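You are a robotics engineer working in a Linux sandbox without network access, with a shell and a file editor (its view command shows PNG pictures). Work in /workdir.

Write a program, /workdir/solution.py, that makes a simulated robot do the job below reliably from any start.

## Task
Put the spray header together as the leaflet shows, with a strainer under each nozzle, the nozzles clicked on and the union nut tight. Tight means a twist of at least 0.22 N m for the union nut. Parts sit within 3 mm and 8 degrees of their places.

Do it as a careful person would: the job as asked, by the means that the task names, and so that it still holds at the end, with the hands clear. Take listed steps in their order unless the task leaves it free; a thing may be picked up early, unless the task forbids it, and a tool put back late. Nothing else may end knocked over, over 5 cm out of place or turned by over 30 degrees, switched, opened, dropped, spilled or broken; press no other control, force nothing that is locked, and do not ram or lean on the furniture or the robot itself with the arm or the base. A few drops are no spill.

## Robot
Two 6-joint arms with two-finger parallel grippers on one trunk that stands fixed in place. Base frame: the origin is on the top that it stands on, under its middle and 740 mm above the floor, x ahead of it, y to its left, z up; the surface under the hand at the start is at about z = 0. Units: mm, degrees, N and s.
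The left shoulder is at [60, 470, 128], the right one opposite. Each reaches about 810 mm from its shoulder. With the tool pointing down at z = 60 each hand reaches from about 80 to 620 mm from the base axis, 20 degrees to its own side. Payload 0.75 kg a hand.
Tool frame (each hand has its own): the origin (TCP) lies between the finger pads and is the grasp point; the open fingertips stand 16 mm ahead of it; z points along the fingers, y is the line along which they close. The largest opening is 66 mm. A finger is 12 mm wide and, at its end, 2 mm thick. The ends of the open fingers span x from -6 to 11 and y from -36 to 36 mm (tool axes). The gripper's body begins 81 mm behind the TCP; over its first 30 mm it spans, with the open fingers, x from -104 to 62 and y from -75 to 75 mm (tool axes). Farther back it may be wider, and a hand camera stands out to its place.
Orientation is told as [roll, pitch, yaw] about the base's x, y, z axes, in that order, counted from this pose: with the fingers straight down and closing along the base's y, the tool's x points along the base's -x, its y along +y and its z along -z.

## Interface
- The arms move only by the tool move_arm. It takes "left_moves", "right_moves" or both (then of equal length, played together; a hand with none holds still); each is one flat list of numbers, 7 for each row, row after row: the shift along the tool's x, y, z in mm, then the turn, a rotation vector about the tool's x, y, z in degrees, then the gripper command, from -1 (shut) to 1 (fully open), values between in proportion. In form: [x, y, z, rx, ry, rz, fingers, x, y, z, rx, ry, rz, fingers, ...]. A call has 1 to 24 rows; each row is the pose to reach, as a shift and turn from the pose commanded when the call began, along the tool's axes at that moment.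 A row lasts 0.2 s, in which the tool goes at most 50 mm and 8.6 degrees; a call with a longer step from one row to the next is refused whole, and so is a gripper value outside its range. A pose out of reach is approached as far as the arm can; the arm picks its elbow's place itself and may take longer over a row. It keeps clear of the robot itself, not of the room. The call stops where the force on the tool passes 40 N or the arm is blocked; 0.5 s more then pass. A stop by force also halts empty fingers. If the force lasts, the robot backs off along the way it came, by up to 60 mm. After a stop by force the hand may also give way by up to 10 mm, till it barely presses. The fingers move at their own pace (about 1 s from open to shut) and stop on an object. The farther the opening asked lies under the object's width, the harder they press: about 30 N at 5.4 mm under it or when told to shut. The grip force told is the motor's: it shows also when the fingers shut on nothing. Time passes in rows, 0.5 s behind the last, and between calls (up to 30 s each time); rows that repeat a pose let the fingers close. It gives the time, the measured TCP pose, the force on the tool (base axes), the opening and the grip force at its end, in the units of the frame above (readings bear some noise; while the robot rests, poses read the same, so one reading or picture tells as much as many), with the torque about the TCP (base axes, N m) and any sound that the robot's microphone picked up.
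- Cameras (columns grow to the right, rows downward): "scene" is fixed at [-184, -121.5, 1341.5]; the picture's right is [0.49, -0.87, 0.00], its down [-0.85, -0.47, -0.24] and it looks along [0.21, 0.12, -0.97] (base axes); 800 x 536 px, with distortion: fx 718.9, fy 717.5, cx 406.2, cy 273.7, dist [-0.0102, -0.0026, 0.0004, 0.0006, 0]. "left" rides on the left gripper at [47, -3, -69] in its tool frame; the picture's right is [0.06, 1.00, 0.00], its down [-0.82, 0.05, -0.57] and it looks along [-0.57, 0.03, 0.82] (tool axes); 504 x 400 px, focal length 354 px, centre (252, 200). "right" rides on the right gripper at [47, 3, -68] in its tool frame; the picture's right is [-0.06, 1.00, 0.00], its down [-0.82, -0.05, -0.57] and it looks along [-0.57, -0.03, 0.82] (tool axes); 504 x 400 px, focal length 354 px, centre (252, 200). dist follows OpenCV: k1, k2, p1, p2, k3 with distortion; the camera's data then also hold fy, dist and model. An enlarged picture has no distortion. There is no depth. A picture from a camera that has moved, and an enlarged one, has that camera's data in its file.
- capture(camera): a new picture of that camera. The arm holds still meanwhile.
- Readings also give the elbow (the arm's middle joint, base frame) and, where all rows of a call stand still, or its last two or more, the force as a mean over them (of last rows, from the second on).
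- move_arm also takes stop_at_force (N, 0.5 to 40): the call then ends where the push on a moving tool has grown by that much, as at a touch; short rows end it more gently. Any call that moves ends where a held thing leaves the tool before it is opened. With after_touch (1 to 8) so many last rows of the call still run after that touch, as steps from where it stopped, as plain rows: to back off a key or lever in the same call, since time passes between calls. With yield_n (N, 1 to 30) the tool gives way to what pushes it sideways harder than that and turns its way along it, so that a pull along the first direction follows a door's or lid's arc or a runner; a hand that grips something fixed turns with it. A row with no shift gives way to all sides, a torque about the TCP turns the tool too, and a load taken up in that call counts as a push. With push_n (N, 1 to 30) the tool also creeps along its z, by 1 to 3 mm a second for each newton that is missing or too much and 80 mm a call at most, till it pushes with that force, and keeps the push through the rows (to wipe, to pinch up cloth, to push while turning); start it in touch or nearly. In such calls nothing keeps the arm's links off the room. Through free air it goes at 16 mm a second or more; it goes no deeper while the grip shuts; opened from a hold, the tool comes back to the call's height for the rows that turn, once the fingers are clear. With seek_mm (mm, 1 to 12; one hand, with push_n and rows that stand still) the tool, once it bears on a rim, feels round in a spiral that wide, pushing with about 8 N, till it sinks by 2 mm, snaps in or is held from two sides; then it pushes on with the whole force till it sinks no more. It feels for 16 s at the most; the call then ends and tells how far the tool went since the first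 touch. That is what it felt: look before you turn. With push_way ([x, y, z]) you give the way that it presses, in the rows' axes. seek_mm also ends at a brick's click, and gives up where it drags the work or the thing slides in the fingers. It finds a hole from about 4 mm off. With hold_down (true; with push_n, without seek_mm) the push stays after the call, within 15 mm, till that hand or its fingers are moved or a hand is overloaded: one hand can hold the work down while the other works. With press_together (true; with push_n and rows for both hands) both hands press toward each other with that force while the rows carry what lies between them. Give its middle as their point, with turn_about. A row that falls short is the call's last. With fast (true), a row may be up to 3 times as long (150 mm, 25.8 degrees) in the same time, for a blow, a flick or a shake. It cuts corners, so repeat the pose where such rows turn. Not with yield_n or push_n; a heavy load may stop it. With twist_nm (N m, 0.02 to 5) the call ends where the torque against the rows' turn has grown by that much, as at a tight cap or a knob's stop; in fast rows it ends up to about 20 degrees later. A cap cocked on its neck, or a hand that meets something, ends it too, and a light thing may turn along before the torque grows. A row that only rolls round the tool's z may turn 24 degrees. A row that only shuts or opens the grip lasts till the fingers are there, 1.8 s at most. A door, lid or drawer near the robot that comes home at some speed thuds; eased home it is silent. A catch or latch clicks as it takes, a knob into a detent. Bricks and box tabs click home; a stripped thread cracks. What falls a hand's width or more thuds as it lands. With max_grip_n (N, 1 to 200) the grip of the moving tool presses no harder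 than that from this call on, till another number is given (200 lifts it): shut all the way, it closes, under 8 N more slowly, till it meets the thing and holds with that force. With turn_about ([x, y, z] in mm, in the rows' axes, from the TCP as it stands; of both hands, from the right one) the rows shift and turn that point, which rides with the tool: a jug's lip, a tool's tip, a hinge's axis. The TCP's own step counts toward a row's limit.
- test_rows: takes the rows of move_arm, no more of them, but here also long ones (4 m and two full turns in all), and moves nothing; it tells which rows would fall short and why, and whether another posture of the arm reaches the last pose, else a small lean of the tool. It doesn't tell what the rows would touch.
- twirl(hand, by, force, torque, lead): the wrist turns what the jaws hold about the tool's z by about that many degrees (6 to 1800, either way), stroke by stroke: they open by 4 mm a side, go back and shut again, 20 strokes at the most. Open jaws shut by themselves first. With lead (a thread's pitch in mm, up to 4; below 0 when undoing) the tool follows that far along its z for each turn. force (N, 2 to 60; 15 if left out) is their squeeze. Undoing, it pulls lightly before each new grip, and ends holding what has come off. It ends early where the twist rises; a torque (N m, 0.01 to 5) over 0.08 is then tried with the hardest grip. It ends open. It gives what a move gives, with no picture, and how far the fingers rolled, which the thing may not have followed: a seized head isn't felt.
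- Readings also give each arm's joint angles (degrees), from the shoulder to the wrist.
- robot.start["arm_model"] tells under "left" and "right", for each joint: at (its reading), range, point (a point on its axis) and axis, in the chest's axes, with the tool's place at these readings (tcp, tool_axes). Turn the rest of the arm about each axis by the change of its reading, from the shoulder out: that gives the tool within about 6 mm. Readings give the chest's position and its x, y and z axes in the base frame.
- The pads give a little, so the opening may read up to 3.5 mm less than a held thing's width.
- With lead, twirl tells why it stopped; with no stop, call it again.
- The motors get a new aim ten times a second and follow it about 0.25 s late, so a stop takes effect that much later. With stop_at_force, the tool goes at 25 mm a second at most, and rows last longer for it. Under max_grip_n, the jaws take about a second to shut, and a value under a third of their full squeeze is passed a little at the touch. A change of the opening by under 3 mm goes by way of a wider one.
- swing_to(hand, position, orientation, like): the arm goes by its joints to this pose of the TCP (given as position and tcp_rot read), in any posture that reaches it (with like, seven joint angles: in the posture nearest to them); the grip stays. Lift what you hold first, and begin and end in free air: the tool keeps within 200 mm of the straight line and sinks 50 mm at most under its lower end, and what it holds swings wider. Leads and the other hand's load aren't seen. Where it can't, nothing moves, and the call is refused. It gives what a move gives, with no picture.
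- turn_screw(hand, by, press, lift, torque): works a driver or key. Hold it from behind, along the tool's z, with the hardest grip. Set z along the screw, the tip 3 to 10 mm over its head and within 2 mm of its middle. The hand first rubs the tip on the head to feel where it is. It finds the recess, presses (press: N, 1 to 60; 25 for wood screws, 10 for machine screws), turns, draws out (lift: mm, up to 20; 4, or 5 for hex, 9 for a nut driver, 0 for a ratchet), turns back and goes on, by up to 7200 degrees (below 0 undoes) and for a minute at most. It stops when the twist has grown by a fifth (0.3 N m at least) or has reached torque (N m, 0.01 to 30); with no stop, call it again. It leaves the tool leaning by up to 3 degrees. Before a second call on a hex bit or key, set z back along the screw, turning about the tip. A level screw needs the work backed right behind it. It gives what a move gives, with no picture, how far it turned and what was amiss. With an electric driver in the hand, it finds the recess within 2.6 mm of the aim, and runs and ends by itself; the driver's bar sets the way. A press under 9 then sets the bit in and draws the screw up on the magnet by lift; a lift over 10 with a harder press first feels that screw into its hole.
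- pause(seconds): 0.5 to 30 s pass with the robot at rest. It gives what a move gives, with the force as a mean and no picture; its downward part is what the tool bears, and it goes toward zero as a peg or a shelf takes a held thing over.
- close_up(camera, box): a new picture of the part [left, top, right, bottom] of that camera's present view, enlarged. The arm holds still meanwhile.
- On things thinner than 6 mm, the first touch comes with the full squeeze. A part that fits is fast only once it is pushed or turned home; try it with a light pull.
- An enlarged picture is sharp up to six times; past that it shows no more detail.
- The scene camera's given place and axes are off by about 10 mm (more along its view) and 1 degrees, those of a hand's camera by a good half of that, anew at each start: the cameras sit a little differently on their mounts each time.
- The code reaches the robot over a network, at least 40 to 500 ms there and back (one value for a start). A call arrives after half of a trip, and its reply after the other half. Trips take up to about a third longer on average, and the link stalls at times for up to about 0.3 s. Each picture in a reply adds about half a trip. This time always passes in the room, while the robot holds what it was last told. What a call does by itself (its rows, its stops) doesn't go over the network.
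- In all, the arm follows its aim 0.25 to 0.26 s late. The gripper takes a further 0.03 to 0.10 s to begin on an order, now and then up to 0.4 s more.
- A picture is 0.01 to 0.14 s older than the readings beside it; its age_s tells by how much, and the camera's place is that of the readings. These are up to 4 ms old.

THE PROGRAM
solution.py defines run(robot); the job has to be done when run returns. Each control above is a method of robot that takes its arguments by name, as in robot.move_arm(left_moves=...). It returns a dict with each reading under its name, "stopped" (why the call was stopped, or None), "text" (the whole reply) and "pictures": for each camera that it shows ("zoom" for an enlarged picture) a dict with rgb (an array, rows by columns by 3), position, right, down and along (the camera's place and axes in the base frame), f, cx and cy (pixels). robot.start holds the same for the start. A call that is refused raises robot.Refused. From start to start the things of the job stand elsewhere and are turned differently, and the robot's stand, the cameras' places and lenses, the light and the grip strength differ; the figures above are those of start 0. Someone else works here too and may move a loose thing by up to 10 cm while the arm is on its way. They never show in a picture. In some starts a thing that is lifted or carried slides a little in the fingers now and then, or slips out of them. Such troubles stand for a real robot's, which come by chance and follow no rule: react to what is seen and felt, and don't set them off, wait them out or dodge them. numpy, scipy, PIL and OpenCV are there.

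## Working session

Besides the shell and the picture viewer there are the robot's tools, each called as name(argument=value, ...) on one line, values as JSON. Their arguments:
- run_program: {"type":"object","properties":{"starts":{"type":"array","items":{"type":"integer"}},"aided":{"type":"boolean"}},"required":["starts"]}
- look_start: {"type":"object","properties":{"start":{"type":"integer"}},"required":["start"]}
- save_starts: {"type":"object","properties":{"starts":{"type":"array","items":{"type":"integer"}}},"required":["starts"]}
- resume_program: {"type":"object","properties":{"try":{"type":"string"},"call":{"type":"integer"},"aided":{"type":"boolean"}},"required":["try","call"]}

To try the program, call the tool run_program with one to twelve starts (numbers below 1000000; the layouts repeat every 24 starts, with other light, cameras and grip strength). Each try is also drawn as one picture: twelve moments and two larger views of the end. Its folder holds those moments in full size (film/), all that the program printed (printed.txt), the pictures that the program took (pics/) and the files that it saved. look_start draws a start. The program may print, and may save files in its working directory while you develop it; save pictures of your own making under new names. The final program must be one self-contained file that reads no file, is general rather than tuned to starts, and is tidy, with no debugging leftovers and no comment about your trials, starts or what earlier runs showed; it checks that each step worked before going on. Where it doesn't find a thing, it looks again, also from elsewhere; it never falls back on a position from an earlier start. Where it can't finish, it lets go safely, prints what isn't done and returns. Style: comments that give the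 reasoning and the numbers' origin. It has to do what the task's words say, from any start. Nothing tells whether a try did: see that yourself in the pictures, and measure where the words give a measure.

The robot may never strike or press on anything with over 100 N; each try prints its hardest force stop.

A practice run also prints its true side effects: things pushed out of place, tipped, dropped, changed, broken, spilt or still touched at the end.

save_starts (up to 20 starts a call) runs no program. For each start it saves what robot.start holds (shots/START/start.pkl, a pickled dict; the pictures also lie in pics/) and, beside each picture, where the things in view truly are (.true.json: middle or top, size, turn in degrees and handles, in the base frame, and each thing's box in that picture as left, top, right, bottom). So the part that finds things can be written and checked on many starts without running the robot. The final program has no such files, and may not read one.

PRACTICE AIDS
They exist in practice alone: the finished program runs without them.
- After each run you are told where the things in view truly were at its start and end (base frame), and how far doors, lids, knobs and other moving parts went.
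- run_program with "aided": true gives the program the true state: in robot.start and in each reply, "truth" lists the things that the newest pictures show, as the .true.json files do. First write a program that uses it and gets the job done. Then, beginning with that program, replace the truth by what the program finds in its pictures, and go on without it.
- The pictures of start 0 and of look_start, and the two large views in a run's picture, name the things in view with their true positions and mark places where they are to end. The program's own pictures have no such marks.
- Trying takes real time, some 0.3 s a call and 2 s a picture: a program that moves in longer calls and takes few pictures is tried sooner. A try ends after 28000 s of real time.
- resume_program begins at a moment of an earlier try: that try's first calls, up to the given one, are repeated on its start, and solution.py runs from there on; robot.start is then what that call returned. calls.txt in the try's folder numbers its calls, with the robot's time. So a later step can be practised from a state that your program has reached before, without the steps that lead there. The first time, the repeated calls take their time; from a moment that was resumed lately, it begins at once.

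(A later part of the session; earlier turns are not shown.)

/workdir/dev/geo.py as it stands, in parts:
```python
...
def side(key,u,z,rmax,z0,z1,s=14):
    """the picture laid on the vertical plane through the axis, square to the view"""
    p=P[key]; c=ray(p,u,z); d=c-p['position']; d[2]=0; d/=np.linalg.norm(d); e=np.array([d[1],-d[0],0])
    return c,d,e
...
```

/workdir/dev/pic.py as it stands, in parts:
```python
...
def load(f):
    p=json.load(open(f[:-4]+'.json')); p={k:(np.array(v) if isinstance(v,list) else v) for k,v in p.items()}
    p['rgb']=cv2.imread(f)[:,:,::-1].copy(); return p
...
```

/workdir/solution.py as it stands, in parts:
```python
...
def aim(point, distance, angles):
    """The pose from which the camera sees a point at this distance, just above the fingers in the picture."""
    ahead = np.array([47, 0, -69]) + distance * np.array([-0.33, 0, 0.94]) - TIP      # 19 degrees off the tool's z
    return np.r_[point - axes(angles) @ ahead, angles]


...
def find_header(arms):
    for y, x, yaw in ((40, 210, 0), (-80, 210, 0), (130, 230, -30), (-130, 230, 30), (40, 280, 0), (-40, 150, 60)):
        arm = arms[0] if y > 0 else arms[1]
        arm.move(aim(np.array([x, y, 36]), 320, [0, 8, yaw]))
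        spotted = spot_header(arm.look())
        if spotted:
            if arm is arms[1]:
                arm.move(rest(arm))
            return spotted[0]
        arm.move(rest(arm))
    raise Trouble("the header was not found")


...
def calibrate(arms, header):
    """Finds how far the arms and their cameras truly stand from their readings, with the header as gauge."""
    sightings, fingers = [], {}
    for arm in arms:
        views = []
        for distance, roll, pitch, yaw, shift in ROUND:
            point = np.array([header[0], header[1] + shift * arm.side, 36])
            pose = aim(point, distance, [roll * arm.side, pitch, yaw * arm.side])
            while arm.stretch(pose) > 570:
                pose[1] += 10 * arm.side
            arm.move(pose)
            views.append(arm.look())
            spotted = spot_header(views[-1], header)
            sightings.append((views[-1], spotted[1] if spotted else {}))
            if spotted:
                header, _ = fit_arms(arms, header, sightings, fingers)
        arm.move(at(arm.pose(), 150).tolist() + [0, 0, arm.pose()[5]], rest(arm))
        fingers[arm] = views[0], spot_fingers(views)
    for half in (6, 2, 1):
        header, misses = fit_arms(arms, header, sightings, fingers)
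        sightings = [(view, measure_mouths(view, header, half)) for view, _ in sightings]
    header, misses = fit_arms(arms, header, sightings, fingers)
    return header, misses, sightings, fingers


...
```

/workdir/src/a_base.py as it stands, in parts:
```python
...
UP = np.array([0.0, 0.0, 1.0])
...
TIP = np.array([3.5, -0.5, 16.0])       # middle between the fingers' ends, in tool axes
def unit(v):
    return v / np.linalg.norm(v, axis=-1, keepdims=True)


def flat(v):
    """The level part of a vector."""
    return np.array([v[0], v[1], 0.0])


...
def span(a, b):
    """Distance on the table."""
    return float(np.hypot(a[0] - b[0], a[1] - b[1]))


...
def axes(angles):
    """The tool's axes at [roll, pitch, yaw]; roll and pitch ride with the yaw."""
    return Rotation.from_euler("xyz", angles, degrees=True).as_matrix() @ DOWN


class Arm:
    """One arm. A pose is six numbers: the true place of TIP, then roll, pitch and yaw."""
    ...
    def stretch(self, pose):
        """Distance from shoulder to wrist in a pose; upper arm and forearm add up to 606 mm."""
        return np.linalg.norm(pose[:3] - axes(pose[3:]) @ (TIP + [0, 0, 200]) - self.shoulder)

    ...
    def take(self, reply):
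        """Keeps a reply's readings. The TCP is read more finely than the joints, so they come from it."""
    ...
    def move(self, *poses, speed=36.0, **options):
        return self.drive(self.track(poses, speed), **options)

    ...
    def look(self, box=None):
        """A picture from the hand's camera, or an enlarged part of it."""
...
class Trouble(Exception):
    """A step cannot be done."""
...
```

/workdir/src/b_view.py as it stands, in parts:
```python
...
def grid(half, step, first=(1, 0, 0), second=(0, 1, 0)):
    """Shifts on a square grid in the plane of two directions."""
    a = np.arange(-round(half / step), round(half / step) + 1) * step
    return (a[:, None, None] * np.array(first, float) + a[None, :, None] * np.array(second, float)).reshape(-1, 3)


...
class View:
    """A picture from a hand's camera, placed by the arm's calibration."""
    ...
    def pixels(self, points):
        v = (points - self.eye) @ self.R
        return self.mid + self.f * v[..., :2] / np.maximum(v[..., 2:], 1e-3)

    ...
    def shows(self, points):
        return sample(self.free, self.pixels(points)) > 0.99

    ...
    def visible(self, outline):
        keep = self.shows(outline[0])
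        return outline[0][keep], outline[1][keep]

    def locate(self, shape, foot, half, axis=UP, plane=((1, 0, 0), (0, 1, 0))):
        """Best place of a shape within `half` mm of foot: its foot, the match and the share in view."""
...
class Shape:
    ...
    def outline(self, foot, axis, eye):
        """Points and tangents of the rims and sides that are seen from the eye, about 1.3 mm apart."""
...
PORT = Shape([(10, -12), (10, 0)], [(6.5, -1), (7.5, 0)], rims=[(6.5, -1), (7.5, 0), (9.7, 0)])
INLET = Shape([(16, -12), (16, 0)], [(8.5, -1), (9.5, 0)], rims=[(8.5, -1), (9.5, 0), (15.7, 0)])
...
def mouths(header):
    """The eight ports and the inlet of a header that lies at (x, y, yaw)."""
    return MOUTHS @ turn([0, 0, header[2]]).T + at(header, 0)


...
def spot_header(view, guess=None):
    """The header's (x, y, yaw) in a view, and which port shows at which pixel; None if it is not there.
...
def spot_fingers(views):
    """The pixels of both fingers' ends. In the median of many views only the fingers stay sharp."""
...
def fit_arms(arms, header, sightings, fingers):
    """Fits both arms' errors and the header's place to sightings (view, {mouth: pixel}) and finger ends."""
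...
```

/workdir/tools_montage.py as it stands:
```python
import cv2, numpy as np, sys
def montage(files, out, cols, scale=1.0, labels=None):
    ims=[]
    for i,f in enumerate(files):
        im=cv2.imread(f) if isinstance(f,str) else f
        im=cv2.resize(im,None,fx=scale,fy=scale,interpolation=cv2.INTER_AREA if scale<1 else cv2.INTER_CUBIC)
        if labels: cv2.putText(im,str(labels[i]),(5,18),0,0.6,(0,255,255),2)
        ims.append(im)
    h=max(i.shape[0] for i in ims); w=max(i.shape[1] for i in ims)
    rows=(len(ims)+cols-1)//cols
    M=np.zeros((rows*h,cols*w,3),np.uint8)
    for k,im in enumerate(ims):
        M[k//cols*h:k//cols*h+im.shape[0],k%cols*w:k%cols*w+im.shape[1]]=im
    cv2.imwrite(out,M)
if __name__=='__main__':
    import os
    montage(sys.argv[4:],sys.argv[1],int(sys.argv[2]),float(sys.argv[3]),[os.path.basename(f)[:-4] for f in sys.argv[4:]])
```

run_program(starts=[0,4], aided=true)

```text
start 0: the program crashed; ended at 115 s after 57 calls; force stops 0; side effects: none; picture: runs/013_start0/film.png
truly, at the start (base frame, mm): spray header middle [203.0, 62.0, 20.0], turned -108.0 degrees; jet strainer middle [61.0, 302.0, 16.0], turned 111.0 degrees; jet strainer middle [103.0, 318.0, 16.0], turned 111.0 degrees; jet strainer middle [144.0, 333.0, 16.0], turned 111.0 degrees; jet strainer middle [185.0, 349.0, 16.0], turned 111.0 degrees; jet strainer middle [77.0, 261.0, 16.0], turned 111.0 degrees; jet strainer middle [118.0, 277.0, 16.0], turned 111.0 degrees; jet strainer middle [159.0, 292.0, 16.0], turned 111.0 degrees; jet strainer middle [200.0, 308.0, 16.0], turned 111.0 degrees; flow restrictor middle [337.0, 173.0, 14.0], turned 127.0 degrees; sealing washer middle [336.0, 129.0, 4.0], turned 87.0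 degrees; hose tail middle [352.0, 63.0, 22.0], turned 94.0 degrees; red nozzle middle [148.0, -133.0, 17.0], turned 99.0 degrees; blue nozzle middle [88.0, -191.0, 17.0], turned 85.0 degrees; blue nozzle middle [33.0, -217.0, 17.0], turned 105.0 degrees; red nozzle middle [223.0, -139.0, 17.0], turned 76.0 degrees
truly, at the end (base frame, mm): spray header middle [246.0, 109.0, 20.0], turned -113.0 degrees; jet strainer middle [61.0, 302.0, 16.0], turned 111.0 degrees; jet strainer middle [103.0, 318.0, 16.0], turned 111.0 degrees; jet strainer middle [144.0, 333.0, 16.0], turned 111.0 degrees; jet strainer middle [185.0, 349.0, 16.0], turned 111.0 degrees; jet strainer middle [77.0, 261.0, 16.0], turned 111.0 degrees; jet strainer middle [118.0, 277.0, 16.0], turned 111.0 degrees; jet strainer middle [159.0, 292.0, 16.0], turned 111.0 degrees; jet strainer middle [200.0, 308.0, 16.0], turned 111.0 degrees; flow restrictor middle [359.0, 171.0, 14.0], turned 100.0 degrees; sealing washer middle [336.0, 129.0, 4.0], turned 87.0 degrees; hose tail middle [352.0, 63.0, 22.0], turned 94.0 degrees; red nozzle middle [148.0, -133.0, 17.0], turned 99.0 degrees; blue nozzle middle [88.0, -191.0, 17.0], turned 85.0 degrees; blue nozzle middle [33.0, -217.0, 17.0], turned 105.0 degrees; red nozzle middle [223.0, -139.0, 17.0], turned 76.0 degrees
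first [ 211.61   66.32 -110.81] 7.2
header [ 190.79   60.85 -109.94] miss [0.1  0.37 0.8 ] n [8, 6, 3, 2, 0, 0, 0, 0, 0, 0, 0, 2, 3, 1, 2, 2, 2, 2, 2, 2, 2, 2] 115.1
[ 1.84 -1.68  1.99  0.73 -1.89  2.06  0.32 -0.13  0.04 -0.12  0.01 -0.25 -0.72 -0.01  0.28  0.04 -0.02  0.24  2.85  0.2  -3.49  0.08  0.43 -0.73] [127.99 144.84 364.93 160.83]
[ 4.27  0.04 -0.13 -2.91  1.05  0.92  0.16  0.45  0.13  0.11  0.05  0.14 -0.14 -0.23 -0.37 -0.08 -0.07  0.34  8.08 -3.07 -2.43 -0.42 -0.13  0.42] [149.6  178.62 383.18 164.79]
Traceback (most recent call last):
  File "solution.py", line 570, in run
    a.move(aim(np.array([420,y*a.side,60]),330,[0,-15,0])); a.look()
    ~~~~~~^^^^^^^^^^^^^^^^^^^^^^^^^^^^^^^^^^^^^^^^^^^^^^^^
  File "solution.py", line 199, in move
    return self.drive(self.track(poses, speed), **options)
                      ~~~~~~~~~~^^^^^^^^^^^^^^
  File "solution.py", line 193, in track
    raise Trouble(f"the {self.hand} hand cannot reach {np.round(step)}")
<run_path>.Trouble: the left hand cannot reach [299.  -0. 261.   0. -15.   0.]

start 4: the program crashed; ended at 126 s after 61 calls; force stops 0; side effects: none; picture: runs/013_start4/film.png
truly, at the start (base frame, mm): spray header middle [193.0, -113.0, 20.0], turned -67.0 degrees; jet strainer middle [78.0, 152.0, 16.0], turned 117.0 degrees; jet strainer middle [118.0, 171.0, 16.0], turned 117.0 degrees; jet strainer middle [157.0, 191.0, 16.0], turned 117.0 degrees; jet strainer middle [196.0, 211.0, 16.0], turned 117.0 degrees; jet strainer middle [98.0, 112.0, 16.0], turned 117.0 degrees; jet strainer middle [138.0, 132.0, 16.0], turned 117.0 degrees; jet strainer middle [177.0, 152.0, 16.0], turned 117.0 degrees; jet strainer middle [216.0, 172.0, 16.0], turned 117.0 degrees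; flow restrictor middle [354.0, -29.0, 14.0], turned 75.0 degrees; sealing washer middle [339.0, -83.0, 4.0], turned 104.0 degrees; hose tail middle [340.0, -150.0, 22.0], turned 83.0 degrees; red nozzle middle [144.0, -300.0, 17.0], turned 79.0 degrees; blue nozzle middle [213.0, -387.0, 17.0], turned 91.0 degrees; blue nozzle middle [82.0, -338.0, 17.0], turned 119.0 degrees; red nozzle middle [230.0, -328.0, 17.0], turned 91.0 degrees
truly, at the end (base frame, mm): spray header middle [218.0, -65.0, 20.0], turned -66.0 degrees; jet strainer middle [78.0, 152.0, 16.0], turned 117.0 degrees; jet strainer middle [118.0, 171.0, 16.0], turned 117.0 degrees; jet strainer middle [157.0, 191.0, 16.0], turned 117.0 degrees; jet strainer middle [196.0, 211.0, 16.0], turned 117.0 degrees; jet strainer middle [98.0, 112.0, 16.0], turned 117.0 degrees; jet strainer middle [138.0, 132.0, 16.0], turned 117.0 degrees; jet strainer middle [177.0, 152.0, 16.0], turned 117.0 degrees; jet strainer middle [216.0, 172.0, 16.0], turned 117.0 degrees; flow restrictor middle [354.0, -29.0, 14.0], turned 75.0 degrees; sealing washer middle [339.0, -83.0, 4.0], turned 104.0 degrees; hose tail middle [340.0, -150.0, 22.0], turned 83.0 degrees; red nozzle middle [144.0, -300.0, 17.0], turned 79.0 degrees; blue nozzle middle [213.0, -387.0, 17.0], turned 91.0 degrees; blue nozzle middle [82.0, -338.0, 17.0], turned 119.0 degrees; red nozzle middle [230.0, -328.0, 17.0], turned 91.0 degrees
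first [ 182.33 -106.    112.88] 20.1
header [ 196.41 -120.71  111.72] miss [0.05 0.29 0.94] n [4, 6, 1, 0, 0, 0, 0, 0, 0, 0, 0, 2, 2, 1, 0, 0, 0, 0, 0, 0, 0, 0] 125.8
[ -0.07   1.1   -2.19   1.74  -1.22   6.27  -0.02   0.16  -0.03   0.02  -0.01   0.16   0.08  -0.06  -0.06   0.05   0.33  -0.16  -1.13  -2.27 -10.51  -0.17   0.24   0.43] [140.12 123.91 367.71 135.15]
[ 1.17 -1.06  3.42 -1.77 -5.02 -0.1   0.07 -0.38  0.13 -0.01 -0.07 -0.05 -0.1  -0.06  0.05 -0.05 -0.47 -0.02  2.09  1.64 -6.38  0.19 -0.13  0.02] [131.3  154.26 364.66 141.36]
Traceback (most recent call last):
  File "solution.py", line 570, in run
    a.move(aim(np.array([420,y*a.side,60]),330,[0,-15,0])); a.look()
    ~~~~~~^^^^^^^^^^^^^^^^^^^^^^^^^^^^^^^^^^^^^^^^^^^^^^^^
  File "solution.py", line 199, in move
    return self.drive(self.track(poses, speed), **options)
                      ~~~~~~~~~~^^^^^^^^^^^^^^
  File "solution.py", line 193, in track
    raise Trouble(f"the {self.hand} hand cannot reach {np.round(step)}")
<run_path>.Trouble: the left hand cannot reach [299.  -0. 261.   0. -15.   0.]
```

```bash
cd /workdir && python - <<'E'
import pickle,numpy as np
for run in('013_start0','013_start4','012_start0','007_start0'):
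    L=pickle.load(open(f'runs/{run}/log.pkl','rb')); last=None; t=0; rd=None
    for n,(nm,k,o) in enumerate(L):
        if 'time' in o: rd=o
        for th in o.get('truth',[]):
            if th['name']=='spray header' and (th['centre'],th['yaw'])!=last: last=(th['centre'],th['yaw']); print(run,n,nm,rd['time'],last,rd['left_position'],rd['right_position'])
        if run=='013_start0' and n<17 and 'time' in o: print('   ',n,o['time'],o['left_position'],o['left_tcp_rot'],o['left_wrist_force'],o.get('stopped'),o['text'][-100:] if 'sound' in o['text'] else '')
E
python tools_montage.py tmp/m.png 4 0.75 $(ls runs/013_start0/pics/*_left.png | head -13 | tail -12)
```

```text
013_start0 0 start 0.0 ([203.0, 62.0, 20.0], -108.0) [299.1, 292.7, 279.3] [288.5, -16.6, 216.8]
    0 0.0 [299.1, 292.7, 279.3] [0.5, 0.5, -0.1] [-0.1, -0.7, 0.7] None 
    1 1.6 [254.7, 330.8, 236.0] [-0.1, -0.1, -0.1] [4.6, -3.6, 4.0] None 
    2 4.4 [254.5, 330.9, 235.8] [-0.1, -0.1, -0.1] [3.9, -2.9, 2.9] None 
    3 7.2 [185.5, 39.2, 268.7] [1.1, 7.7, 0.0] [-4.2, 11.7, -7.1] None 
    5 12.2 [189.1, 64.5, 250.1] [0.6, 8.4, 0.1] [4.2, -12.1, 4.1] None 
    7 16.8 [170.8, 87.8, 235.5] [-11.5, 9.0, 34.9] [3.1, -8.5, 2.8] None 
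    9 22.8 [217.6, 75.8, 143.6] [10.5, -9.9, 73.3] [-4.8, 9.0, -2.6] None 
    11 25.9 [208.3, 132.7, 102.8] [-0.4, -1.4, 98.0] [4.6, -7.8, 0.5] None 
013_start0 13 move_arm 29.9 ([246.0, 109.0, 20.0], -113.0) [205.7, 158.8, 112.3] [251.6, -332.0, 234.3]
    13 29.9 [205.7, 158.8, 112.3] [-6.7, 7.0, 17.9] [3.0, -7.4, -1.2] None 
    15 36.7 [160.3, 36.1, 170.6] [16.7, -5.1, -12.2] [-1.3, 8.8, -3.3] None 
013_start4 0 start 0.0 ([193.0, -113.0, 20.0], -67.0) [396.4, 471.1, 263.3] [284.6, -371.1, 269.8]
013_start4 15 move_arm 36.7 ([218.0, -65.0, 20.0], -66.0) [187.7, -46.0, 89.8] [252.6, -328.1, 234.1]
012_start0 0 start 0.0 ([203.0, 62.0, 20.0], -108.0) [299.1, 292.7, 279.3] [288.5, -16.6, 216.8]
007_start0 0 start 0.0 ([203.0, 62.0, 20.0], -108.0) [299.1, 292.7, 279.3] [288.5, -16.6, 216.8]
```

View /workdir/tmp/m.png

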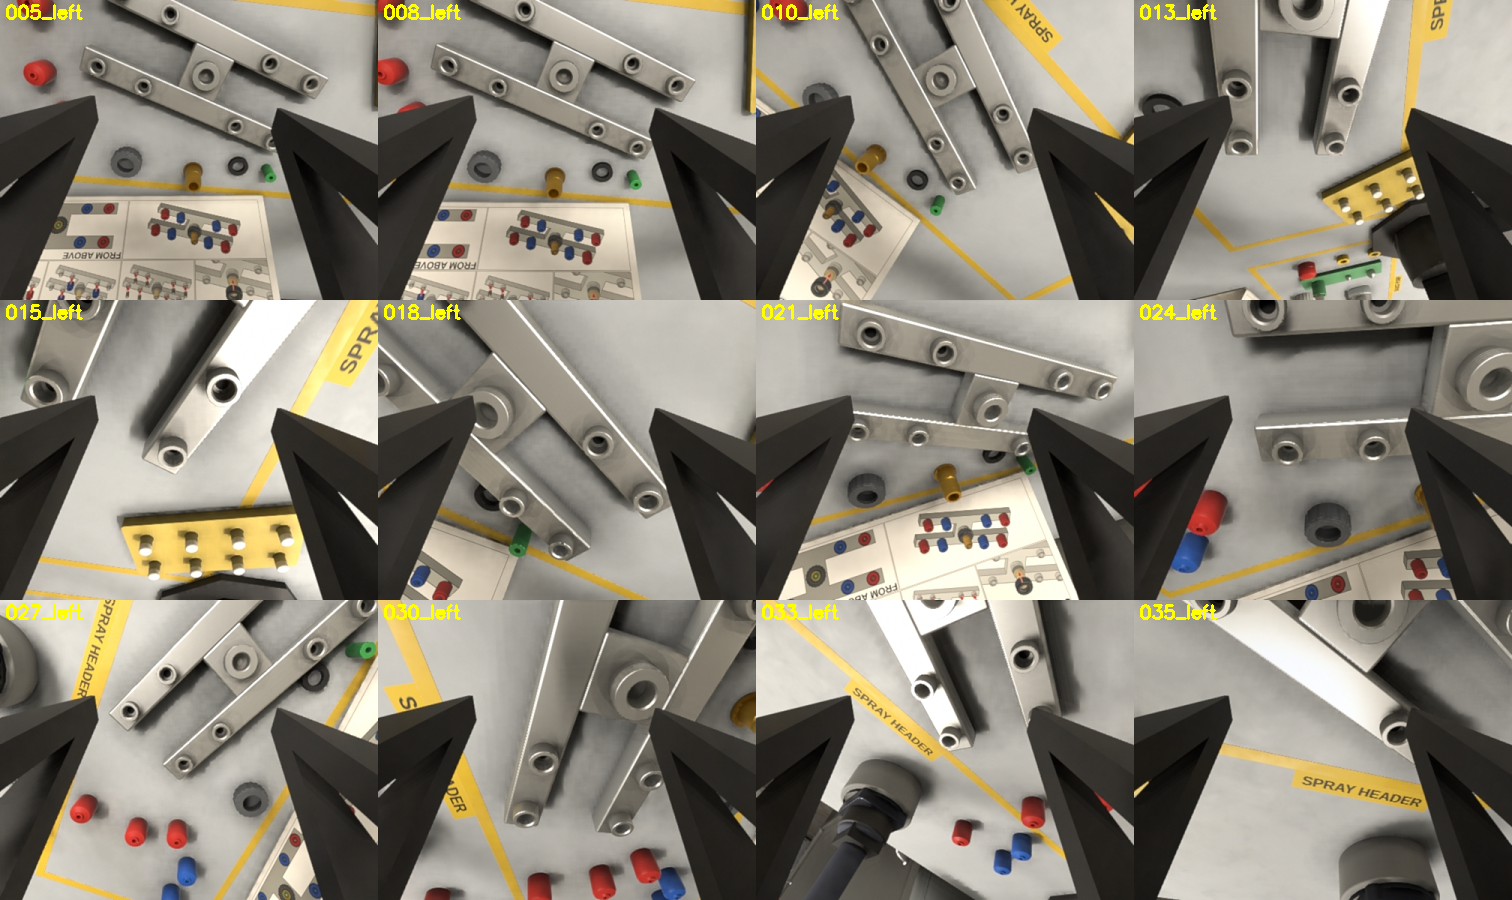

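```bash
cd /workdir && cat > dev/col.py <<'E'
import json,glob,cv2,numpy as np,sys; sys.path.insert(0,'.')
from tools_montage import montage
np.set_printoptions(precision=2,suppress=True,linewidth=200)
C={};crops={}
for s in range(24):
  for h in('left','right'):
    f=f'shots/{s}/pics/000_{h}'; im=cv2.imread(f+'.png')[:,:,::-1].astype('f4'); T=json.load(open(f+'.true.json'))['things']
    tab=np.median(im[:120].reshape(-1,3),0); C.setdefault('table',[]).append(tab/100); seen=set()
    for t in T:
        l,u,r,b=t['box']; 
        if l<5 or u<5 or r>500 or (b>125 and not(170<l and r<340)) or t['name']=='spray header': continue
        w,hh=r-l,b-u; c=np.median(im[u+hh//4:b-hh//4,l+w//4:r-w//4].reshape(-1,3),0); C.setdefault(t['name'],[]).append(c/tab)
        if t['name'] not in seen:
            seen.add(t['name']); cx,cy=(l+r)//2,(u+b)//2; P=cv2.copyMakeBorder(im[:,:,::-1].astype('u1'),40,40,40,40,0); crops.setdefault(t['name'],[]).append(P[cy+10:cy+70,cx+10:cx+70])
for k,v in C.items():
    v=np.array(v); print(k,len(v),'min',v.min(0),'med',np.median(v,0),'max',v.max(0))
ims=[]
for k,v in crops.items(): ims+=(v+[v[0]*0]*16)[:16]
montage(ims,'tmp/m.png',16,1.6)
E
python dev/col.py
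```

```text
Traceback (most recent call last):
  File "/workdir/dev/col.py", line 10, in <module>
    l,u,r,b=t['box'];
            ~^^^^^^^
KeyError: 'box'
```

View /workdir/tmp/m.png

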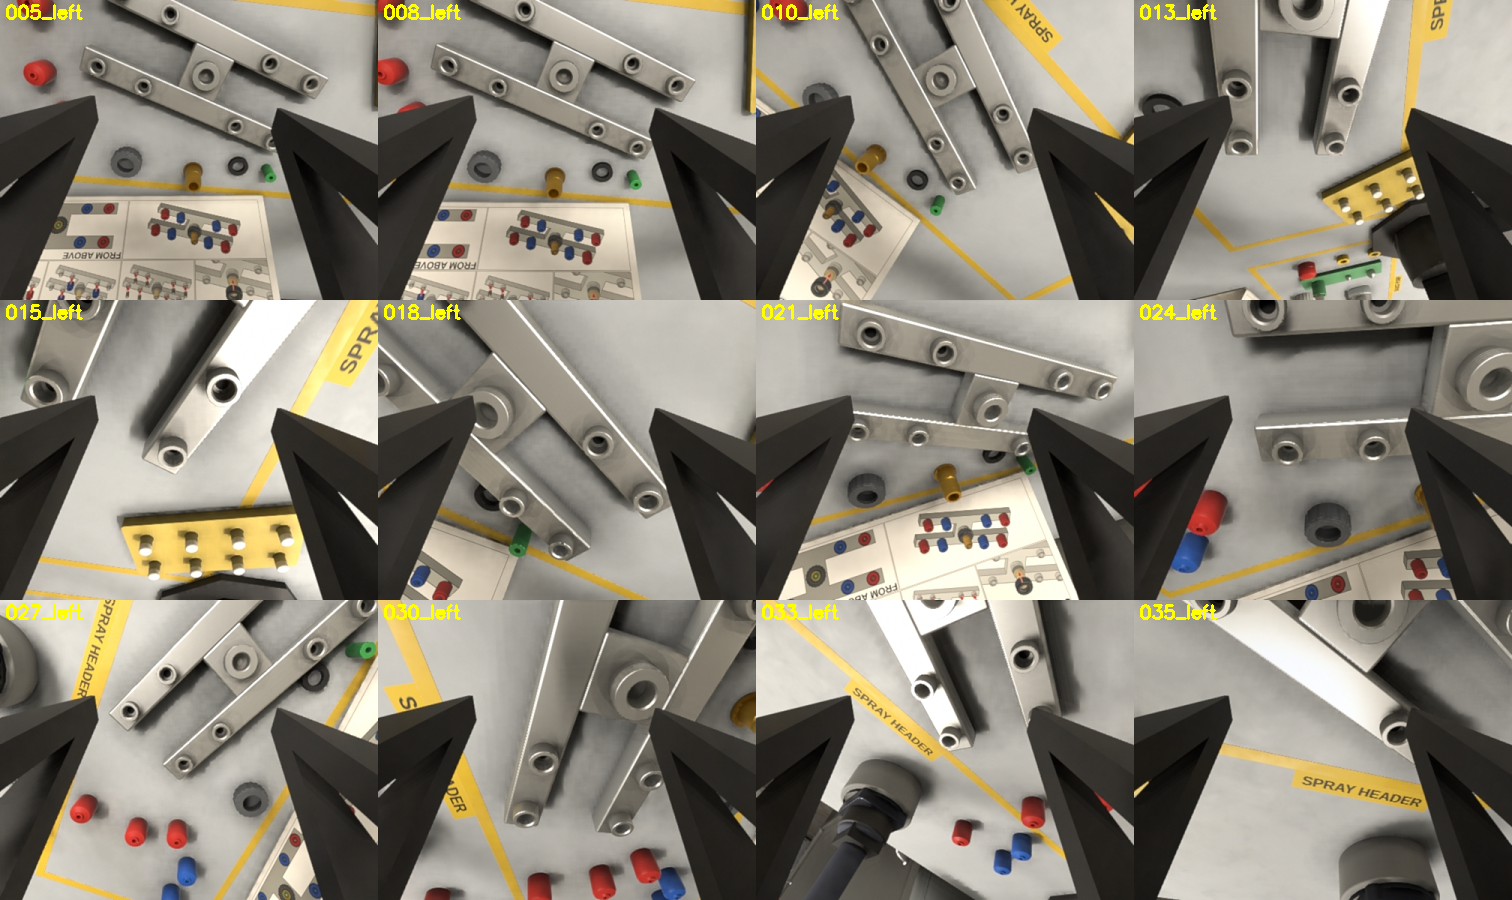

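```bash
cd /workdir && cat > src/c_cal.py <<'E'


# Calibration

def aim(arm, point, distance, angles):
    """The pose from which the camera sees a point at this distance, just above the fingers in the picture."""
    ahead = np.array([47, 0, -69]) + distance * np.array([-0.33, 0, 0.94]) - TIP      # 19 degrees off the tool's z
    pose = np.r_[point - axes(angles) @ ahead, angles]
    while arm.stretch(pose) > 575:
        pose[:3] += 5 * unit(flat(arm.shoulder - pose[:3]))
    return pose


def rest(arm):
    return np.array([250, 330 * arm.side, 220, 0, 0, 0], float)


def withdraw(arm):
    """Parks the arm high up on its own side."""
    pose = arm.pose()
    if span(pose, rest(arm)) > 15 or pose[2] < 200:
        arm.move(aim_up(arm, pose), rest(arm))


def aim_up(arm, pose):
    return np.r_[pose[:2], max(pose[2], 130), pose[3:]]


def find_header(arms):
    for x, y, yaw in ((210, 40, 0), (210, -80, 0), (230, 130, -30), (230, -130, 30), (290, 40, 0), (150, -40, 60)):
        arm, other = arms if y > 0 else arms[::-1]
        withdraw(other)
        arm.move(aim(arm, np.array([x, y, 36]), 320, [0, 8, yaw]))
        spotted = spot_header(arm.look())
        if spotted:
            return spotted[0]
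    raise Trouble("the header was not found")


def measure_mouths(view, header, half):
    """The pixels of the mouths that show well, within `half` mm of where they are expected."""
    near = {k: mouth for k, mouth in enumerate(mouths(header))
            if view.shows(mouth) and span(mouth, view.eye) < 1.1 * (view.eye[2] - mouth[2])}
    shapes, shift, seen = [PORT] * 8 + [INLET], np.zeros(3), {}
    if near and half > 5:       # far off: first one shift for them all
        outlines = [view.visible(shapes[k].outline(mouth, UP, view.eye)) for k, mouth in near.items()]
        shifts = grid(half, 1.0)
        shift, half = shifts[view.match([np.vstack(part)[::2] for part in zip(*outlines)], shifts).argmax()], 5
    for k, mouth in near.items():
        place, match, share = view.locate(shapes[k], mouth + shift, half)
        if match > 0.45 and share > 0.9:
            seen[k] = view.pixels(place)
    return seen


# Views of the header for the left arm: distance, roll, pitch, yaw, shift along y. The right arm's are
# their mirror images. Each wrist joint swings widely, so that its error can be told from the others.
ROUND = [(310, 0, 8, 0, 0), (300, -12, 12, 30, 0), (240, 10, -5, 70, 0), (160, 0, 0, 100, 30), (170, -8, 8, 20, 60),
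         (240, 14, -5, -10, 0), (160, 0, 0, -30, -30), (290, 0, 14, -70, 20), (160, 8, 0, -100, 80),
         (240, -12, -8, -140, 30), (170, 0, 0, -170, 60)]


def gauge(arms, header):
    """One round of each arm over the header; its place, or None where the views do not agree."""
    sightings, fingers = [], {}
    for arm, other in (arms, arms[::-1]):
        withdraw(other)
        views = []
        for distance, roll, pitch, yaw, shift in ROUND:
            point = np.array([header[0], header[1] + shift * arm.side, 36])
            arm.move(aim(arm, point, distance, [roll * arm.side, pitch, yaw * arm.side]))
            view = arm.look()
            views.append(view)
            spotted = spot_header(view, header)
            sightings.append((view, spotted[1] if spotted else measure_mouths(view, header, 24)))
            if sightings[-1][1]:
                header, _ = fit_arms(arms, header, sightings, fingers)
            elif len(views) > 2 and not any(seen for _, seen in sightings[-3:]):
                return None
        fingers[arm] = views[0], spot_fingers(views)
    for half in (10, 3, 1.5):
        header, _ = fit_arms(arms, header, sightings, fingers)
        sightings = [(view, measure_mouths(view, header, half)) for view, _ in sightings]
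    header, misses = fit_arms(arms, header, sightings, fingers)
    note("gauge", header, np.percentile(abs(misses), [50, 90, 99]), [len(s) for v, s in sightings])
    blank = sum(not seen for _, seen in sightings)
    return header if blank <= 3 and np.percentile(abs(misses), 90) < 1 else None


def calibrate(arms):
    """Finds how far the arms and their cameras truly stand from their readings, with the header as gauge.

    If the views disagree, the header has been moved meanwhile, and it all starts anew.
    """
    for _ in range(4):
        for arm in arms:
            arm.errors = np.zeros(24)
        header = gauge(arms, find_header(arms))
        if header is not None:
            return header
    raise Trouble("the cameras could not be calibrated on the header")


# Views of the table for the left arm (x, y, pitch, yaw), mirrored for the right.
SURVEY = [(280, 330, 10, 0), (80, 290, 10, 0), (140, 130, 10, -90), (280, 110, 10, 0)]
E
cat > dev/dbg.py <<'E'

import pickle
np.set_printoptions(precision=2,suppress=True,linewidth=200)
SPY=[]
def note(*a): print('[%d %.0f]'%(SPY[0].n,SPY[0].t) if SPY else '',*[round(float(x),2) if isinstance(x,float) else x for x in a],flush=True)
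class Spy:
    def __init__(s,robot):
        s.r=robot; s.start=robot.start; s.Refused=robot.Refused; s.log=[('start',{},s.slim(robot.start))]; s.n=0; s.truth=robot.start.get('truth'); s.t=0; SPY.append(s); s.arms=[]
    def slim(s,o):
        d={a:b for a,b in o.items() if a not in('pictures',)}
        d['pictures']={c:{a:(b if a!='rgb' else cv2.imencode('.png',b)[1]) for a,b in p.items()} for c,p in o.get('pictures',{}).items()}
        if d['pictures']: d['cal']={a.hand:(a.errors.copy(),a.width) for a in getattr(s,'arms',[])}
        return d
    def __getattr__(s,name):
        if name=='arms': return []
        def f(**k):
            o=getattr(s.r,name)(**k); s.n+=1; s.log.append((name,k,s.slim(o))); s.truth=o.get('truth',s.truth); s.t=o.get('time',s.t)
            return o
        return f
    def save(s): pickle.dump(s.log,open('log.pkl','wb'))
E
cat > dev/x5.py <<'E'
def run(robot):
    r=Spy(robot)
    try:
      arms=r.arms=[Arm(r,h) for h in('left','right')]
      for a in arms: withdraw(a)
      h=calibrate(arms)
      for a,o in (arms[::-1],arms):
          withdraw(o)
          for x,y,p,yaw in SURVEY:
              a.move(aim(a,np.array([x,y*a.side,0]),330,[0,p,yaw*a.side])); a.look()
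      withdraw(a)
    finally: r.save()
E
cat src/a_base.py src/b_view.py src/c_cal.py dev/dbg.py dev/x5.py > solution.py
```

```text
(no output)
```

run_program(starts=[0,2,4,7,12,21], aided=true)

```text
start 0: the program ran to its end; ended at 187 s after 78 calls; force stops 0; side effects: none; picture: runs/014_start0/film.png
truly, at the start (base frame, mm): spray header middle [203.0, 62.0, 20.0], turned -108.0 degrees; jet strainer middle [61.0, 302.0, 16.0], turned 111.0 degrees; jet strainer middle [103.0, 318.0, 16.0], turned 111.0 degrees; jet strainer middle [144.0, 333.0, 16.0], turned 111.0 degrees; jet strainer middle [185.0, 349.0, 16.0], turned 111.0 degrees; jet strainer middle [77.0, 261.0, 16.0], turned 111.0 degrees; jet strainer middle [118.0, 277.0, 16.0], turned 111.0 degrees; jet strainer middle [159.0, 292.0, 16.0], turned 111.0 degrees; jet strainer middle [200.0, 308.0, 16.0], turned 111.0 degrees; flow restrictor middle [337.0, 173.0, 14.0], turned 127.0 degrees; sealing washer middle [336.0, 129.0, 4.0], turned 87.0 degrees; hose tail middle [352.0, 63.0, 22.0], turned 94.0 degrees; red nozzle middle [148.0, -133.0, 17.0], turned 99.0 degrees; blue nozzle middle [88.0, -191.0, 17.0], turned 85.0 degrees; blue nozzle middle [33.0, -217.0, 17.0], turned 105.0 degrees; red nozzle middle [223.0, -139.0, 17.0], turned 76.0 degrees
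truly, at the end (base frame, mm): spray header middle [203.0, 62.0, 20.0], turned -108.0 degrees; jet strainer middle [61.0, 302.0, 16.0], turned 111.0 degrees; jet strainer middle [103.0, 318.0, 16.0], turned 111.0 degrees; jet strainer middle [144.0, 333.0, 16.0], turned 111.0 degrees; jet strainer middle [185.0, 349.0, 16.0], turned 111.0 degrees; jet strainer middle [77.0, 261.0, 16.0], turned 111.0 degrees; jet strainer middle [118.0, 277.0, 16.0], turned 111.0 degrees; jet strainer middle [159.0, 292.0, 16.0], turned 111.0 degrees; jet strainer middle [200.0, 308.0, 16.0], turned 111.0 degrees; flow restrictor middle [337.0, 173.0, 14.0], turned 127.0 degrees; sealing washer middle [336.0, 129.0, 4.0], turned 87.0 degrees; red nozzle middle [148.0, -133.0, 17.0], turned 99.0 degrees; blue nozzle middle [88.0, -191.0, 17.0], turned 85.0 degrees; blue nozzle middle [33.0, -217.0, 17.0], turned 105.0 degrees; red nozzle middle [223.0, -139.0, 17.0], turned 76.0 degrees; red nozzle middle [30.0, -126.0, 17.0], turned 102.0 degrees
[55 158] gauge [ 206.4    59.92 -108.42] [0.11 0.36 0.66] [8, 5, 5, 4, 4, 5, 3, 7, 3, 3, 2, 5, 7, 3, 4, 4, 4, 4, 4, 4, 4, 3]

start 2: the program ran to its end; ended at 177 s after 78 calls; force stops 0; side effects: none; picture: runs/014_start2/film.png
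truly, at the start (base frame, mm): spray header middle [188.0, 78.0, 20.0], turned -91.0 degrees; jet strainer middle [24.0, 341.0, 16.0], turned 96.0 degrees; jet strainer middle [68.0, 346.0, 16.0], turned 96.0 degrees; jet strainer middle [111.0, 351.0, 16.0], turned 96.0 degrees; jet strainer middle [155.0, 356.0, 16.0], turned 96.0 degrees; jet strainer middle [29.0, 297.0, 16.0], turned 96.0 degrees; jet strainer middle [72.0, 302.0, 16.0], turned 96.0 degrees; jet strainer middle [116.0, 307.0, 16.0], turned 96.0 degrees; jet strainer middle [160.0, 312.0, 16.0], turned 96.0 degrees; flow restrictor middle [276.0, 286.0, 14.0], turned 111.0 degrees; sealing washer middle [285.0, 107.0, 4.0], turned 109.0 degrees; hose tail middle [341.0, 44.0, 22.0], turned 84.0 degrees; red nozzle middle [69.0, -85.0, 17.0], turned 95.0 degrees; blue nozzle middle [136.0, -117.0, 17.0], turned 112.0 degrees; blue nozzle middle [68.0, -203.0, 17.0], turned 73.0 degrees; red nozzle middle [90.0, 7.0, 17.0], turned 62.0 degrees
truly, at the end (base frame, mm): spray header middle [188.0, 78.0, 20.0], turned -91.0 degrees; jet strainer middle [24.0, 341.0, 16.0], turned 96.0 degrees; jet strainer middle [68.0, 346.0, 16.0], turned 96.0 degrees; jet strainer middle [111.0, 351.0, 16.0], turned 96.0 degrees; jet strainer middle [155.0, 356.0, 16.0], turned 96.0 degrees; jet strainer middle [29.0, 297.0, 16.0], turned 96.0 degrees; jet strainer middle [72.0, 302.0, 16.0], turned 96.0 degrees; jet strainer middle [116.0, 307.0, 16.0], turned 96.0 degrees; jet strainer middle [160.0, 312.0, 16.0], turned 96.0 degrees; flow restrictor middle [276.0, 286.0, 14.0], turned 111.0 degrees; sealing washer middle [285.0, 107.0, 4.0], turned 109.0 degrees; hose tail middle [341.0, 44.0, 22.0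], turned 84.0 degrees; red nozzle middle [69.0, -85.0, 17.0], turned 95.0 degrees; blue nozzle middle [136.0, -117.0, 17.0], turned 112.0 degrees; blue nozzle middle [68.0, -203.0, 17.0], turned 73.0 degrees; red nozzle middle [90.0, 7.0, 17.0], turned 62.0 degrees
[55 135] gauge [194.08  74.46  87.73] [0.12 0.36 0.61] [7, 6, 6, 3, 4, 6, 5, 7, 3, 4, 1, 5, 6, 3, 4, 5, 4, 5, 5, 5, 4, 4]

start 4: the program ran to its end; ended at 168 s after 82 calls; force stops 0; side effects: none; picture: runs/014_start4/film.png
truly, at the start (base frame, mm): spray header middle [193.0, -113.0, 20.0], turned -67.0 degrees; jet strainer middle [78.0, 152.0, 16.0], turned 117.0 degrees; jet strainer middle [118.0, 171.0, 16.0], turned 117.0 degrees; jet strainer middle [157.0, 191.0, 16.0], turned 117.0 degrees; jet strainer middle [196.0, 211.0, 16.0], turned 117.0 degrees; jet strainer middle [98.0, 112.0, 16.0], turned 117.0 degrees; jet strainer middle [138.0, 132.0, 16.0], turned 117.0 degrees; jet strainer middle [177.0, 152.0, 16.0], turned 117.0 degrees; jet strainer middle [216.0, 172.0, 16.0], turned 117.0 degrees; flow restrictor middle [354.0, -29.0, 14.0], turned 75.0 degrees; sealing washer middle [339.0, -83.0, 4.0], turned 104.0 degrees; hose tail middle [340.0, -150.0, 22.0], turned 83.0 degrees; red nozzle middle [144.0, -300.0, 17.0], turned 79.0 degrees; blue nozzle middle [213.0, -387.0, 17.0], turned 91.0 degrees; blue nozzle middle [82.0, -338.0, 17.0], turned 119.0 degrees; red nozzle middle [230.0, -328.0, 17.0], turned 91.0 degrees
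truly, at the end (base frame, mm): spray header middle [193.0, -113.0, 20.0], turned -67.0 degrees; jet strainer middle [78.0, 152.0, 16.0], turned 117.0 degrees; jet strainer middle [118.0, 171.0, 16.0], turned 117.0 degrees; jet strainer middle [157.0, 191.0, 16.0], turned 117.0 degrees; jet strainer middle [196.0, 211.0, 16.0], turned 117.0 degrees; jet strainer middle [98.0, 112.0, 16.0], turned 117.0 degrees; jet strainer middle [138.0, 132.0, 16.0], turned 117.0 degrees; jet strainer middle [177.0, 152.0, 16.0], turned 117.0 degrees; jet strainer middle [216.0, 172.0, 16.0], turned 117.0 degrees; flow restrictor middle [354.0, -29.0, 14.0], turned 75.0 degrees; sealing washer middle [339.0, -83.0, 4.0], turned 104.0 degrees; hose tail middle [340.0, -150.0, 22.0], turned 83.0 degrees; red nozzle middle [144.0, -300.0, 17.0], turned 79.0 degrees; blue nozzle middle [213.0, -387.0, 17.0], turned 91.0 degrees; blue nozzle middle [82.0, -338.0, 17.0], turned 119.0 degrees; red nozzle middle [230.0, -328.0, 17.0], turned 91.0 degrees
[59 128] gauge [ 195.34 -117.34  111.82] [0.1  0.34 1.87] [4, 6, 1, 3, 1, 3, 3, 9, 3, 4, 4, 7, 6, 4, 3, 3, 3, 3, 3, 3, 3, 3]

start 7: the program ran to its end; ended at 153 s after 78 calls; force stops 0; side effects: none; picture: runs/014_start7/film.png
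truly, at the start (base frame, mm): spray header middle [170.0, 80.0, 20.0], turned -91.0 degrees; jet strainer middle [247.0, 416.0, 16.0], turned 50.0 degrees; jet strainer middle [281.0, 387.0, 16.0], turned 50.0 degrees; jet strainer middle [315.0, 359.0, 16.0], turned 50.0 degrees; jet strainer middle [348.0, 331.0, 16.0], turned 50.0 degrees; jet strainer middle [219.0, 382.0, 16.0], turned 50.0 degrees; jet strainer middle [253.0, 354.0, 16.0], turned 50.0 degrees; jet strainer middle [286.0, 325.0, 16.0], turned 50.0 degrees; jet strainer middle [320.0, 297.0, 16.0], turned 50.0 degrees; flow restrictor middle [367.0, 190.0, 14.0], turned 120.0 degrees; sealing washer middle [286.0, 103.0, 4.0], turned 67.0 degrees; hose tail middle [361.0, 53.0, 22.0], turned 67.0 degrees; red nozzle middle [118.0, -96.0, 17.0], turned 107.0 degrees; blue nozzle middle [301.0, -52.0, 17.0], turned 95.0 degrees; blue nozzle middle [157.0, -271.0, 17.0], turned 119.0 degrees; red nozzle middle [182.0, -97.0, 17.0], turned 64.0 degrees
truly, at the end (base frame, mm): spray header middle [170.0, 80.0, 20.0], turned -91.0 degrees; jet strainer middle [247.0, 416.0, 16.0], turned 50.0 degrees; jet strainer middle [281.0, 387.0, 16.0], turned 50.0 degrees; jet strainer middle [315.0, 359.0, 16.0], turned 50.0 degrees; jet strainer middle [219.0, 382.0, 16.0], turned 50.0 degrees; jet strainer middle [253.0, 354.0, 16.0], turned 50.0 degrees; jet strainer middle [286.0, 325.0, 16.0], turned 50.0 degrees; jet strainer middle [320.0, 297.0, 16.0], turned 50.0 degrees; flow restrictor middle [367.0, 190.0, 14.0], turned 120.0 degrees; sealing washer middle [286.0, 103.0, 4.0], turned 67.0 degrees; hose tail middle [361.0, 53.0, 22.0], turned 67.0 degrees; red nozzle middle [118.0, -96.0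, 17.0], turned 107.0 degrees; blue nozzle middle [301.0, -52.0, 17.0], turned 95.0 degrees; blue nozzle middle [157.0, -271.0, 17.0], turned 119.0 degrees; red nozzle middle [182.0, -97.0, 17.0], turned 64.0 degrees; red nozzle middle [39.0, -136.0, 17.0], turned 72.0 degrees
[55 121] gauge [166.61  78.92  88.75] [0.13 0.4  0.81] [7, 6, 5, 4, 4, 5, 4, 7, 3, 4, 1, 5, 6, 3, 4, 4, 4, 4, 5, 5, 5, 5]

start 12: the program ran to its end; ended at 157 s after 78 calls; force stops 0; side effects: none; picture: runs/014_start12/film.png
truly, at the start (base frame, mm): spray header middle [180.0, 75.0, 20.0], turned -94.0 degrees; jet strainer middle [178.0, 405.0, 16.0], turned 75.0 degrees; jet strainer middle [220.0, 394.0, 16.0], turned 75.0 degrees; jet strainer middle [263.0, 383.0, 16.0], turned 75.0 degrees; jet strainer middle [305.0, 371.0, 16.0], turned 75.0 degrees; jet strainer middle [167.0, 363.0, 16.0], turned 75.0 degrees; jet strainer middle [209.0, 352.0, 16.0], turned 75.0 degrees; jet strainer middle [252.0, 340.0, 16.0], turned 75.0 degrees; jet strainer middle [294.0, 329.0, 16.0], turned 75.0 degrees; flow restrictor middle [294.0, 79.0, 14.0], turned 85.0 degrees; sealing washer middle [325.0, 169.0, 4.0], turned 106.0 degrees; hose tail middle [364.0, 61.0, 22.0], turned 115.0 degrees; red nozzle middle [68.0, -88.0, 17.0], turned 85.0 degrees; blue nozzle middle [208.0, -189.0, 17.0], turned 108.0 degrees; blue nozzle middle [144.0, -289.0, 17.0], turned 105.0 degrees; red nozzle middle [215.0, -119.0, 17.0], turned 87.0 degrees
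truly, at the end (base frame, mm): spray header middle [180.0, 75.0, 20.0], turned -94.0 degrees; jet strainer middle [178.0, 405.0, 16.0], turned 75.0 degrees; jet strainer middle [220.0, 394.0, 16.0], turned 75.0 degrees; jet strainer middle [263.0, 383.0, 16.0], turned 75.0 degrees; jet strainer middle [305.0, 371.0, 16.0], turned 75.0 degrees; jet strainer middle [167.0, 363.0, 16.0], turned 75.0 degrees; jet strainer middle [209.0, 352.0, 16.0], turned 75.0 degrees; jet strainer middle [252.0, 340.0, 16.0], turned 75.0 degrees; jet strainer middle [294.0, 329.0, 16.0], turned 75.0 degrees; flow restrictor middle [294.0, 79.0, 14.0], turned 85.0 degrees; sealing washer middle [325.0, 169.0, 4.0], turned 106.0 degrees; hose tail middle [364.0, 61.0, 22.0], turned 115.0 degrees; red nozzle middle [68.0, -88.0, 17.0], turned 85.0 degrees; blue nozzle middle [208.0, -189.0, 17.0], turned 108.0 degrees; blue nozzle middle [144.0, -289.0, 17.0], turned 105.0 degrees; red nozzle middle [215.0, -119.0, 17.0], turned 87.0 degrees
[55 120] gauge [180.57  73.62 -94.28] [0.11 0.32 0.56] [7, 6, 4, 2, 5, 7, 4, 6, 3, 4, 2, 6, 7, 3, 3, 3, 4, 4, 4, 4, 4, 4]

start 21: the program ran to its end; ended at 162 s after 78 calls; force stops 0; side effects: none; picture: runs/014_start21/film.png
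truly, at the start (base frame, mm): spray header middle [221.0, 100.0, 20.0], turned -90.0 degrees; jet strainer middle [200.0, 396.0, 16.0], turned 73.0 degrees; jet strainer middle [242.0, 383.0, 16.0], turned 73.0 degrees; jet strainer middle [284.0, 370.0, 16.0], turned 73.0 degrees; jet strainer middle [326.0, 357.0, 16.0], turned 73.0 degrees; jet strainer middle [187.0, 354.0, 16.0], turned 73.0 degrees; jet strainer middle [229.0, 341.0, 16.0], turned 73.0 degrees; jet strainer middle [271.0, 328.0, 16.0], turned 73.0 degrees; jet strainer middle [313.0, 315.0, 16.0], turned 73.0 degrees; flow restrictor middle [367.0, 173.0, 14.0], turned 87.0 degrees; sealing washer middle [389.0, 72.0, 4.0], turned 92.0 degrees; hose tail middle [329.0, 48.0, 22.0], turned 114.0 degrees; red nozzle middle [109.0, -110.0, 17.0], turned 74.0 degrees; blue nozzle middle [84.0, -184.0, 17.0], turned 81.0 degrees; blue nozzle middle [280.0, -283.0, 17.0], turned 78.0 degrees; red nozzle middle [190.0, -119.0, 17.0], turned 122.0 degrees
truly, at the end (base frame, mm): spray header middle [221.0, 100.0, 20.0], turned -90.0 degrees; jet strainer middle [284.0, 370.0, 16.0], turned 73.0 degrees; jet strainer middle [326.0, 357.0, 16.0], turned 73.0 degrees; jet strainer middle [187.0, 354.0, 16.0], turned 73.0 degrees; jet strainer middle [313.0, 315.0, 16.0], turned 73.0 degrees; flow restrictor middle [367.0, 173.0, 14.0], turned 87.0 degrees; sealing washer middle [389.0, 72.0, 4.0], turned 92.0 degrees; hose tail middle [329.0, 48.0, 22.0], turned 114.0 degrees; red nozzle middle [109.0, -110.0, 17.0], turned 74.0 degrees; blue nozzle middle [84.0, -184.0, 17.0], turned 81.0 degrees; blue nozzle middle [280.0, -283.0, 17.0], turned 78.0 degrees; red nozzle middle [190.0, -119.0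, 17.0], turned 122.0 degrees; red nozzle middle [139.0, -158.0, 17.0], turned 88.0 degrees; blue nozzle middle [186.0, -279.0, 17.0], turned 98.0 degrees; blue nozzle middle [304.0, -199.0, 17.0], turned 85.0 degrees; red nozzle middle [255.0, -113.0, 17.0], turned 117.0 degrees
[55 126] gauge [223.84 101.03  90.87] [0.12 0.33 0.6 ] [7, 7, 5, 4, 4, 7, 6, 7, 4, 5, 2, 5, 7, 2, 3, 3, 3, 3, 3, 3, 3, 3]
```

```bash
cd /workdir && cat > dev/off.py <<'E'
import sys,glob,pickle,os; sys.path[:0]=['/workdir']
from tools_montage import montage
exec(''.join(open(f).read() for f in sorted(glob.glob('/workdir/src/*.py'))))
np.set_printoptions(precision=2,suppress=True,linewidth=200)
def note(*a): print(*a)
class R_:
    class Refused(Exception): pass
def load(run,lo=0,hi=10**9):
    L=pickle.load(open(glob.glob(f'/workdir/runs/{run}*')[0]+'/log.pkl','rb')); r=R_(); r.start=L[0][2]
    arms={h:Arm(r,h) for h in('left','right')}; V=[]
    cal=[o['cal'] for _,_,o in L if o.get('cal')][-1]
    for h,a in arms.items(): a.errors=cal[h][0]
    for n,(nm,k,o) in enumerate(L):
        for h,a in arms.items():
            if h+'_position' in o and (n+3>=lo and n<=hi): a.take(o)
        if nm in('capture','close_up') and k['camera']!='scene' and lo<=n<=hi:
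            p=dict(list(o['pictures'].values())[0]); p['rgb']=cv2.imdecode(p['rgb'],1); a=arms[k['camera']]; a.width=o['cal'][a.hand][1]
            v=View(a,p); v.n=n; v.truth=o.get('truth'); V.append(v)
    return arms,V,L
def draw(v,outs=(),s=1,box=None,col=(0,0,255)):
    im=v.rgb[:,:,::-1]; o=np.zeros(2)
    if box is not None: im=im[box[1]:box[3],box[0]:box[2]]; o=np.array(box[:2])
    im=cv2.resize(im,None,fx=s,fy=s,interpolation=cv2.INTER_CUBIC)
    for P in outs:
        for u in (v.pixels(P)-o+.5)*s-.5: cv2.circle(im,tuple(int(x*16) for x in u),8,col,-1,cv2.LINE_AA,4)
    return im
E
python - <<'E'
exec(open('/workdir/dev/off.py').read())
ims=[]
for run in('014_start2/','014_start4','014_start21'):
    arms,V,L=load(run.rstrip('/') if 0 else run,56); ims+=[draw(v) for v in V[-8:]]
montage(ims[:16],'/workdir/tmp/m.png',4,0.8)
E
```

```text
Traceback (most recent call last):
  File "<stdin>", line 4, in <module>
  File "<string>", line 9, in load
FileNotFoundError: [Errno 2] No such file or directory: '/workdir/runs/014_start2/film/log.pkl'
```

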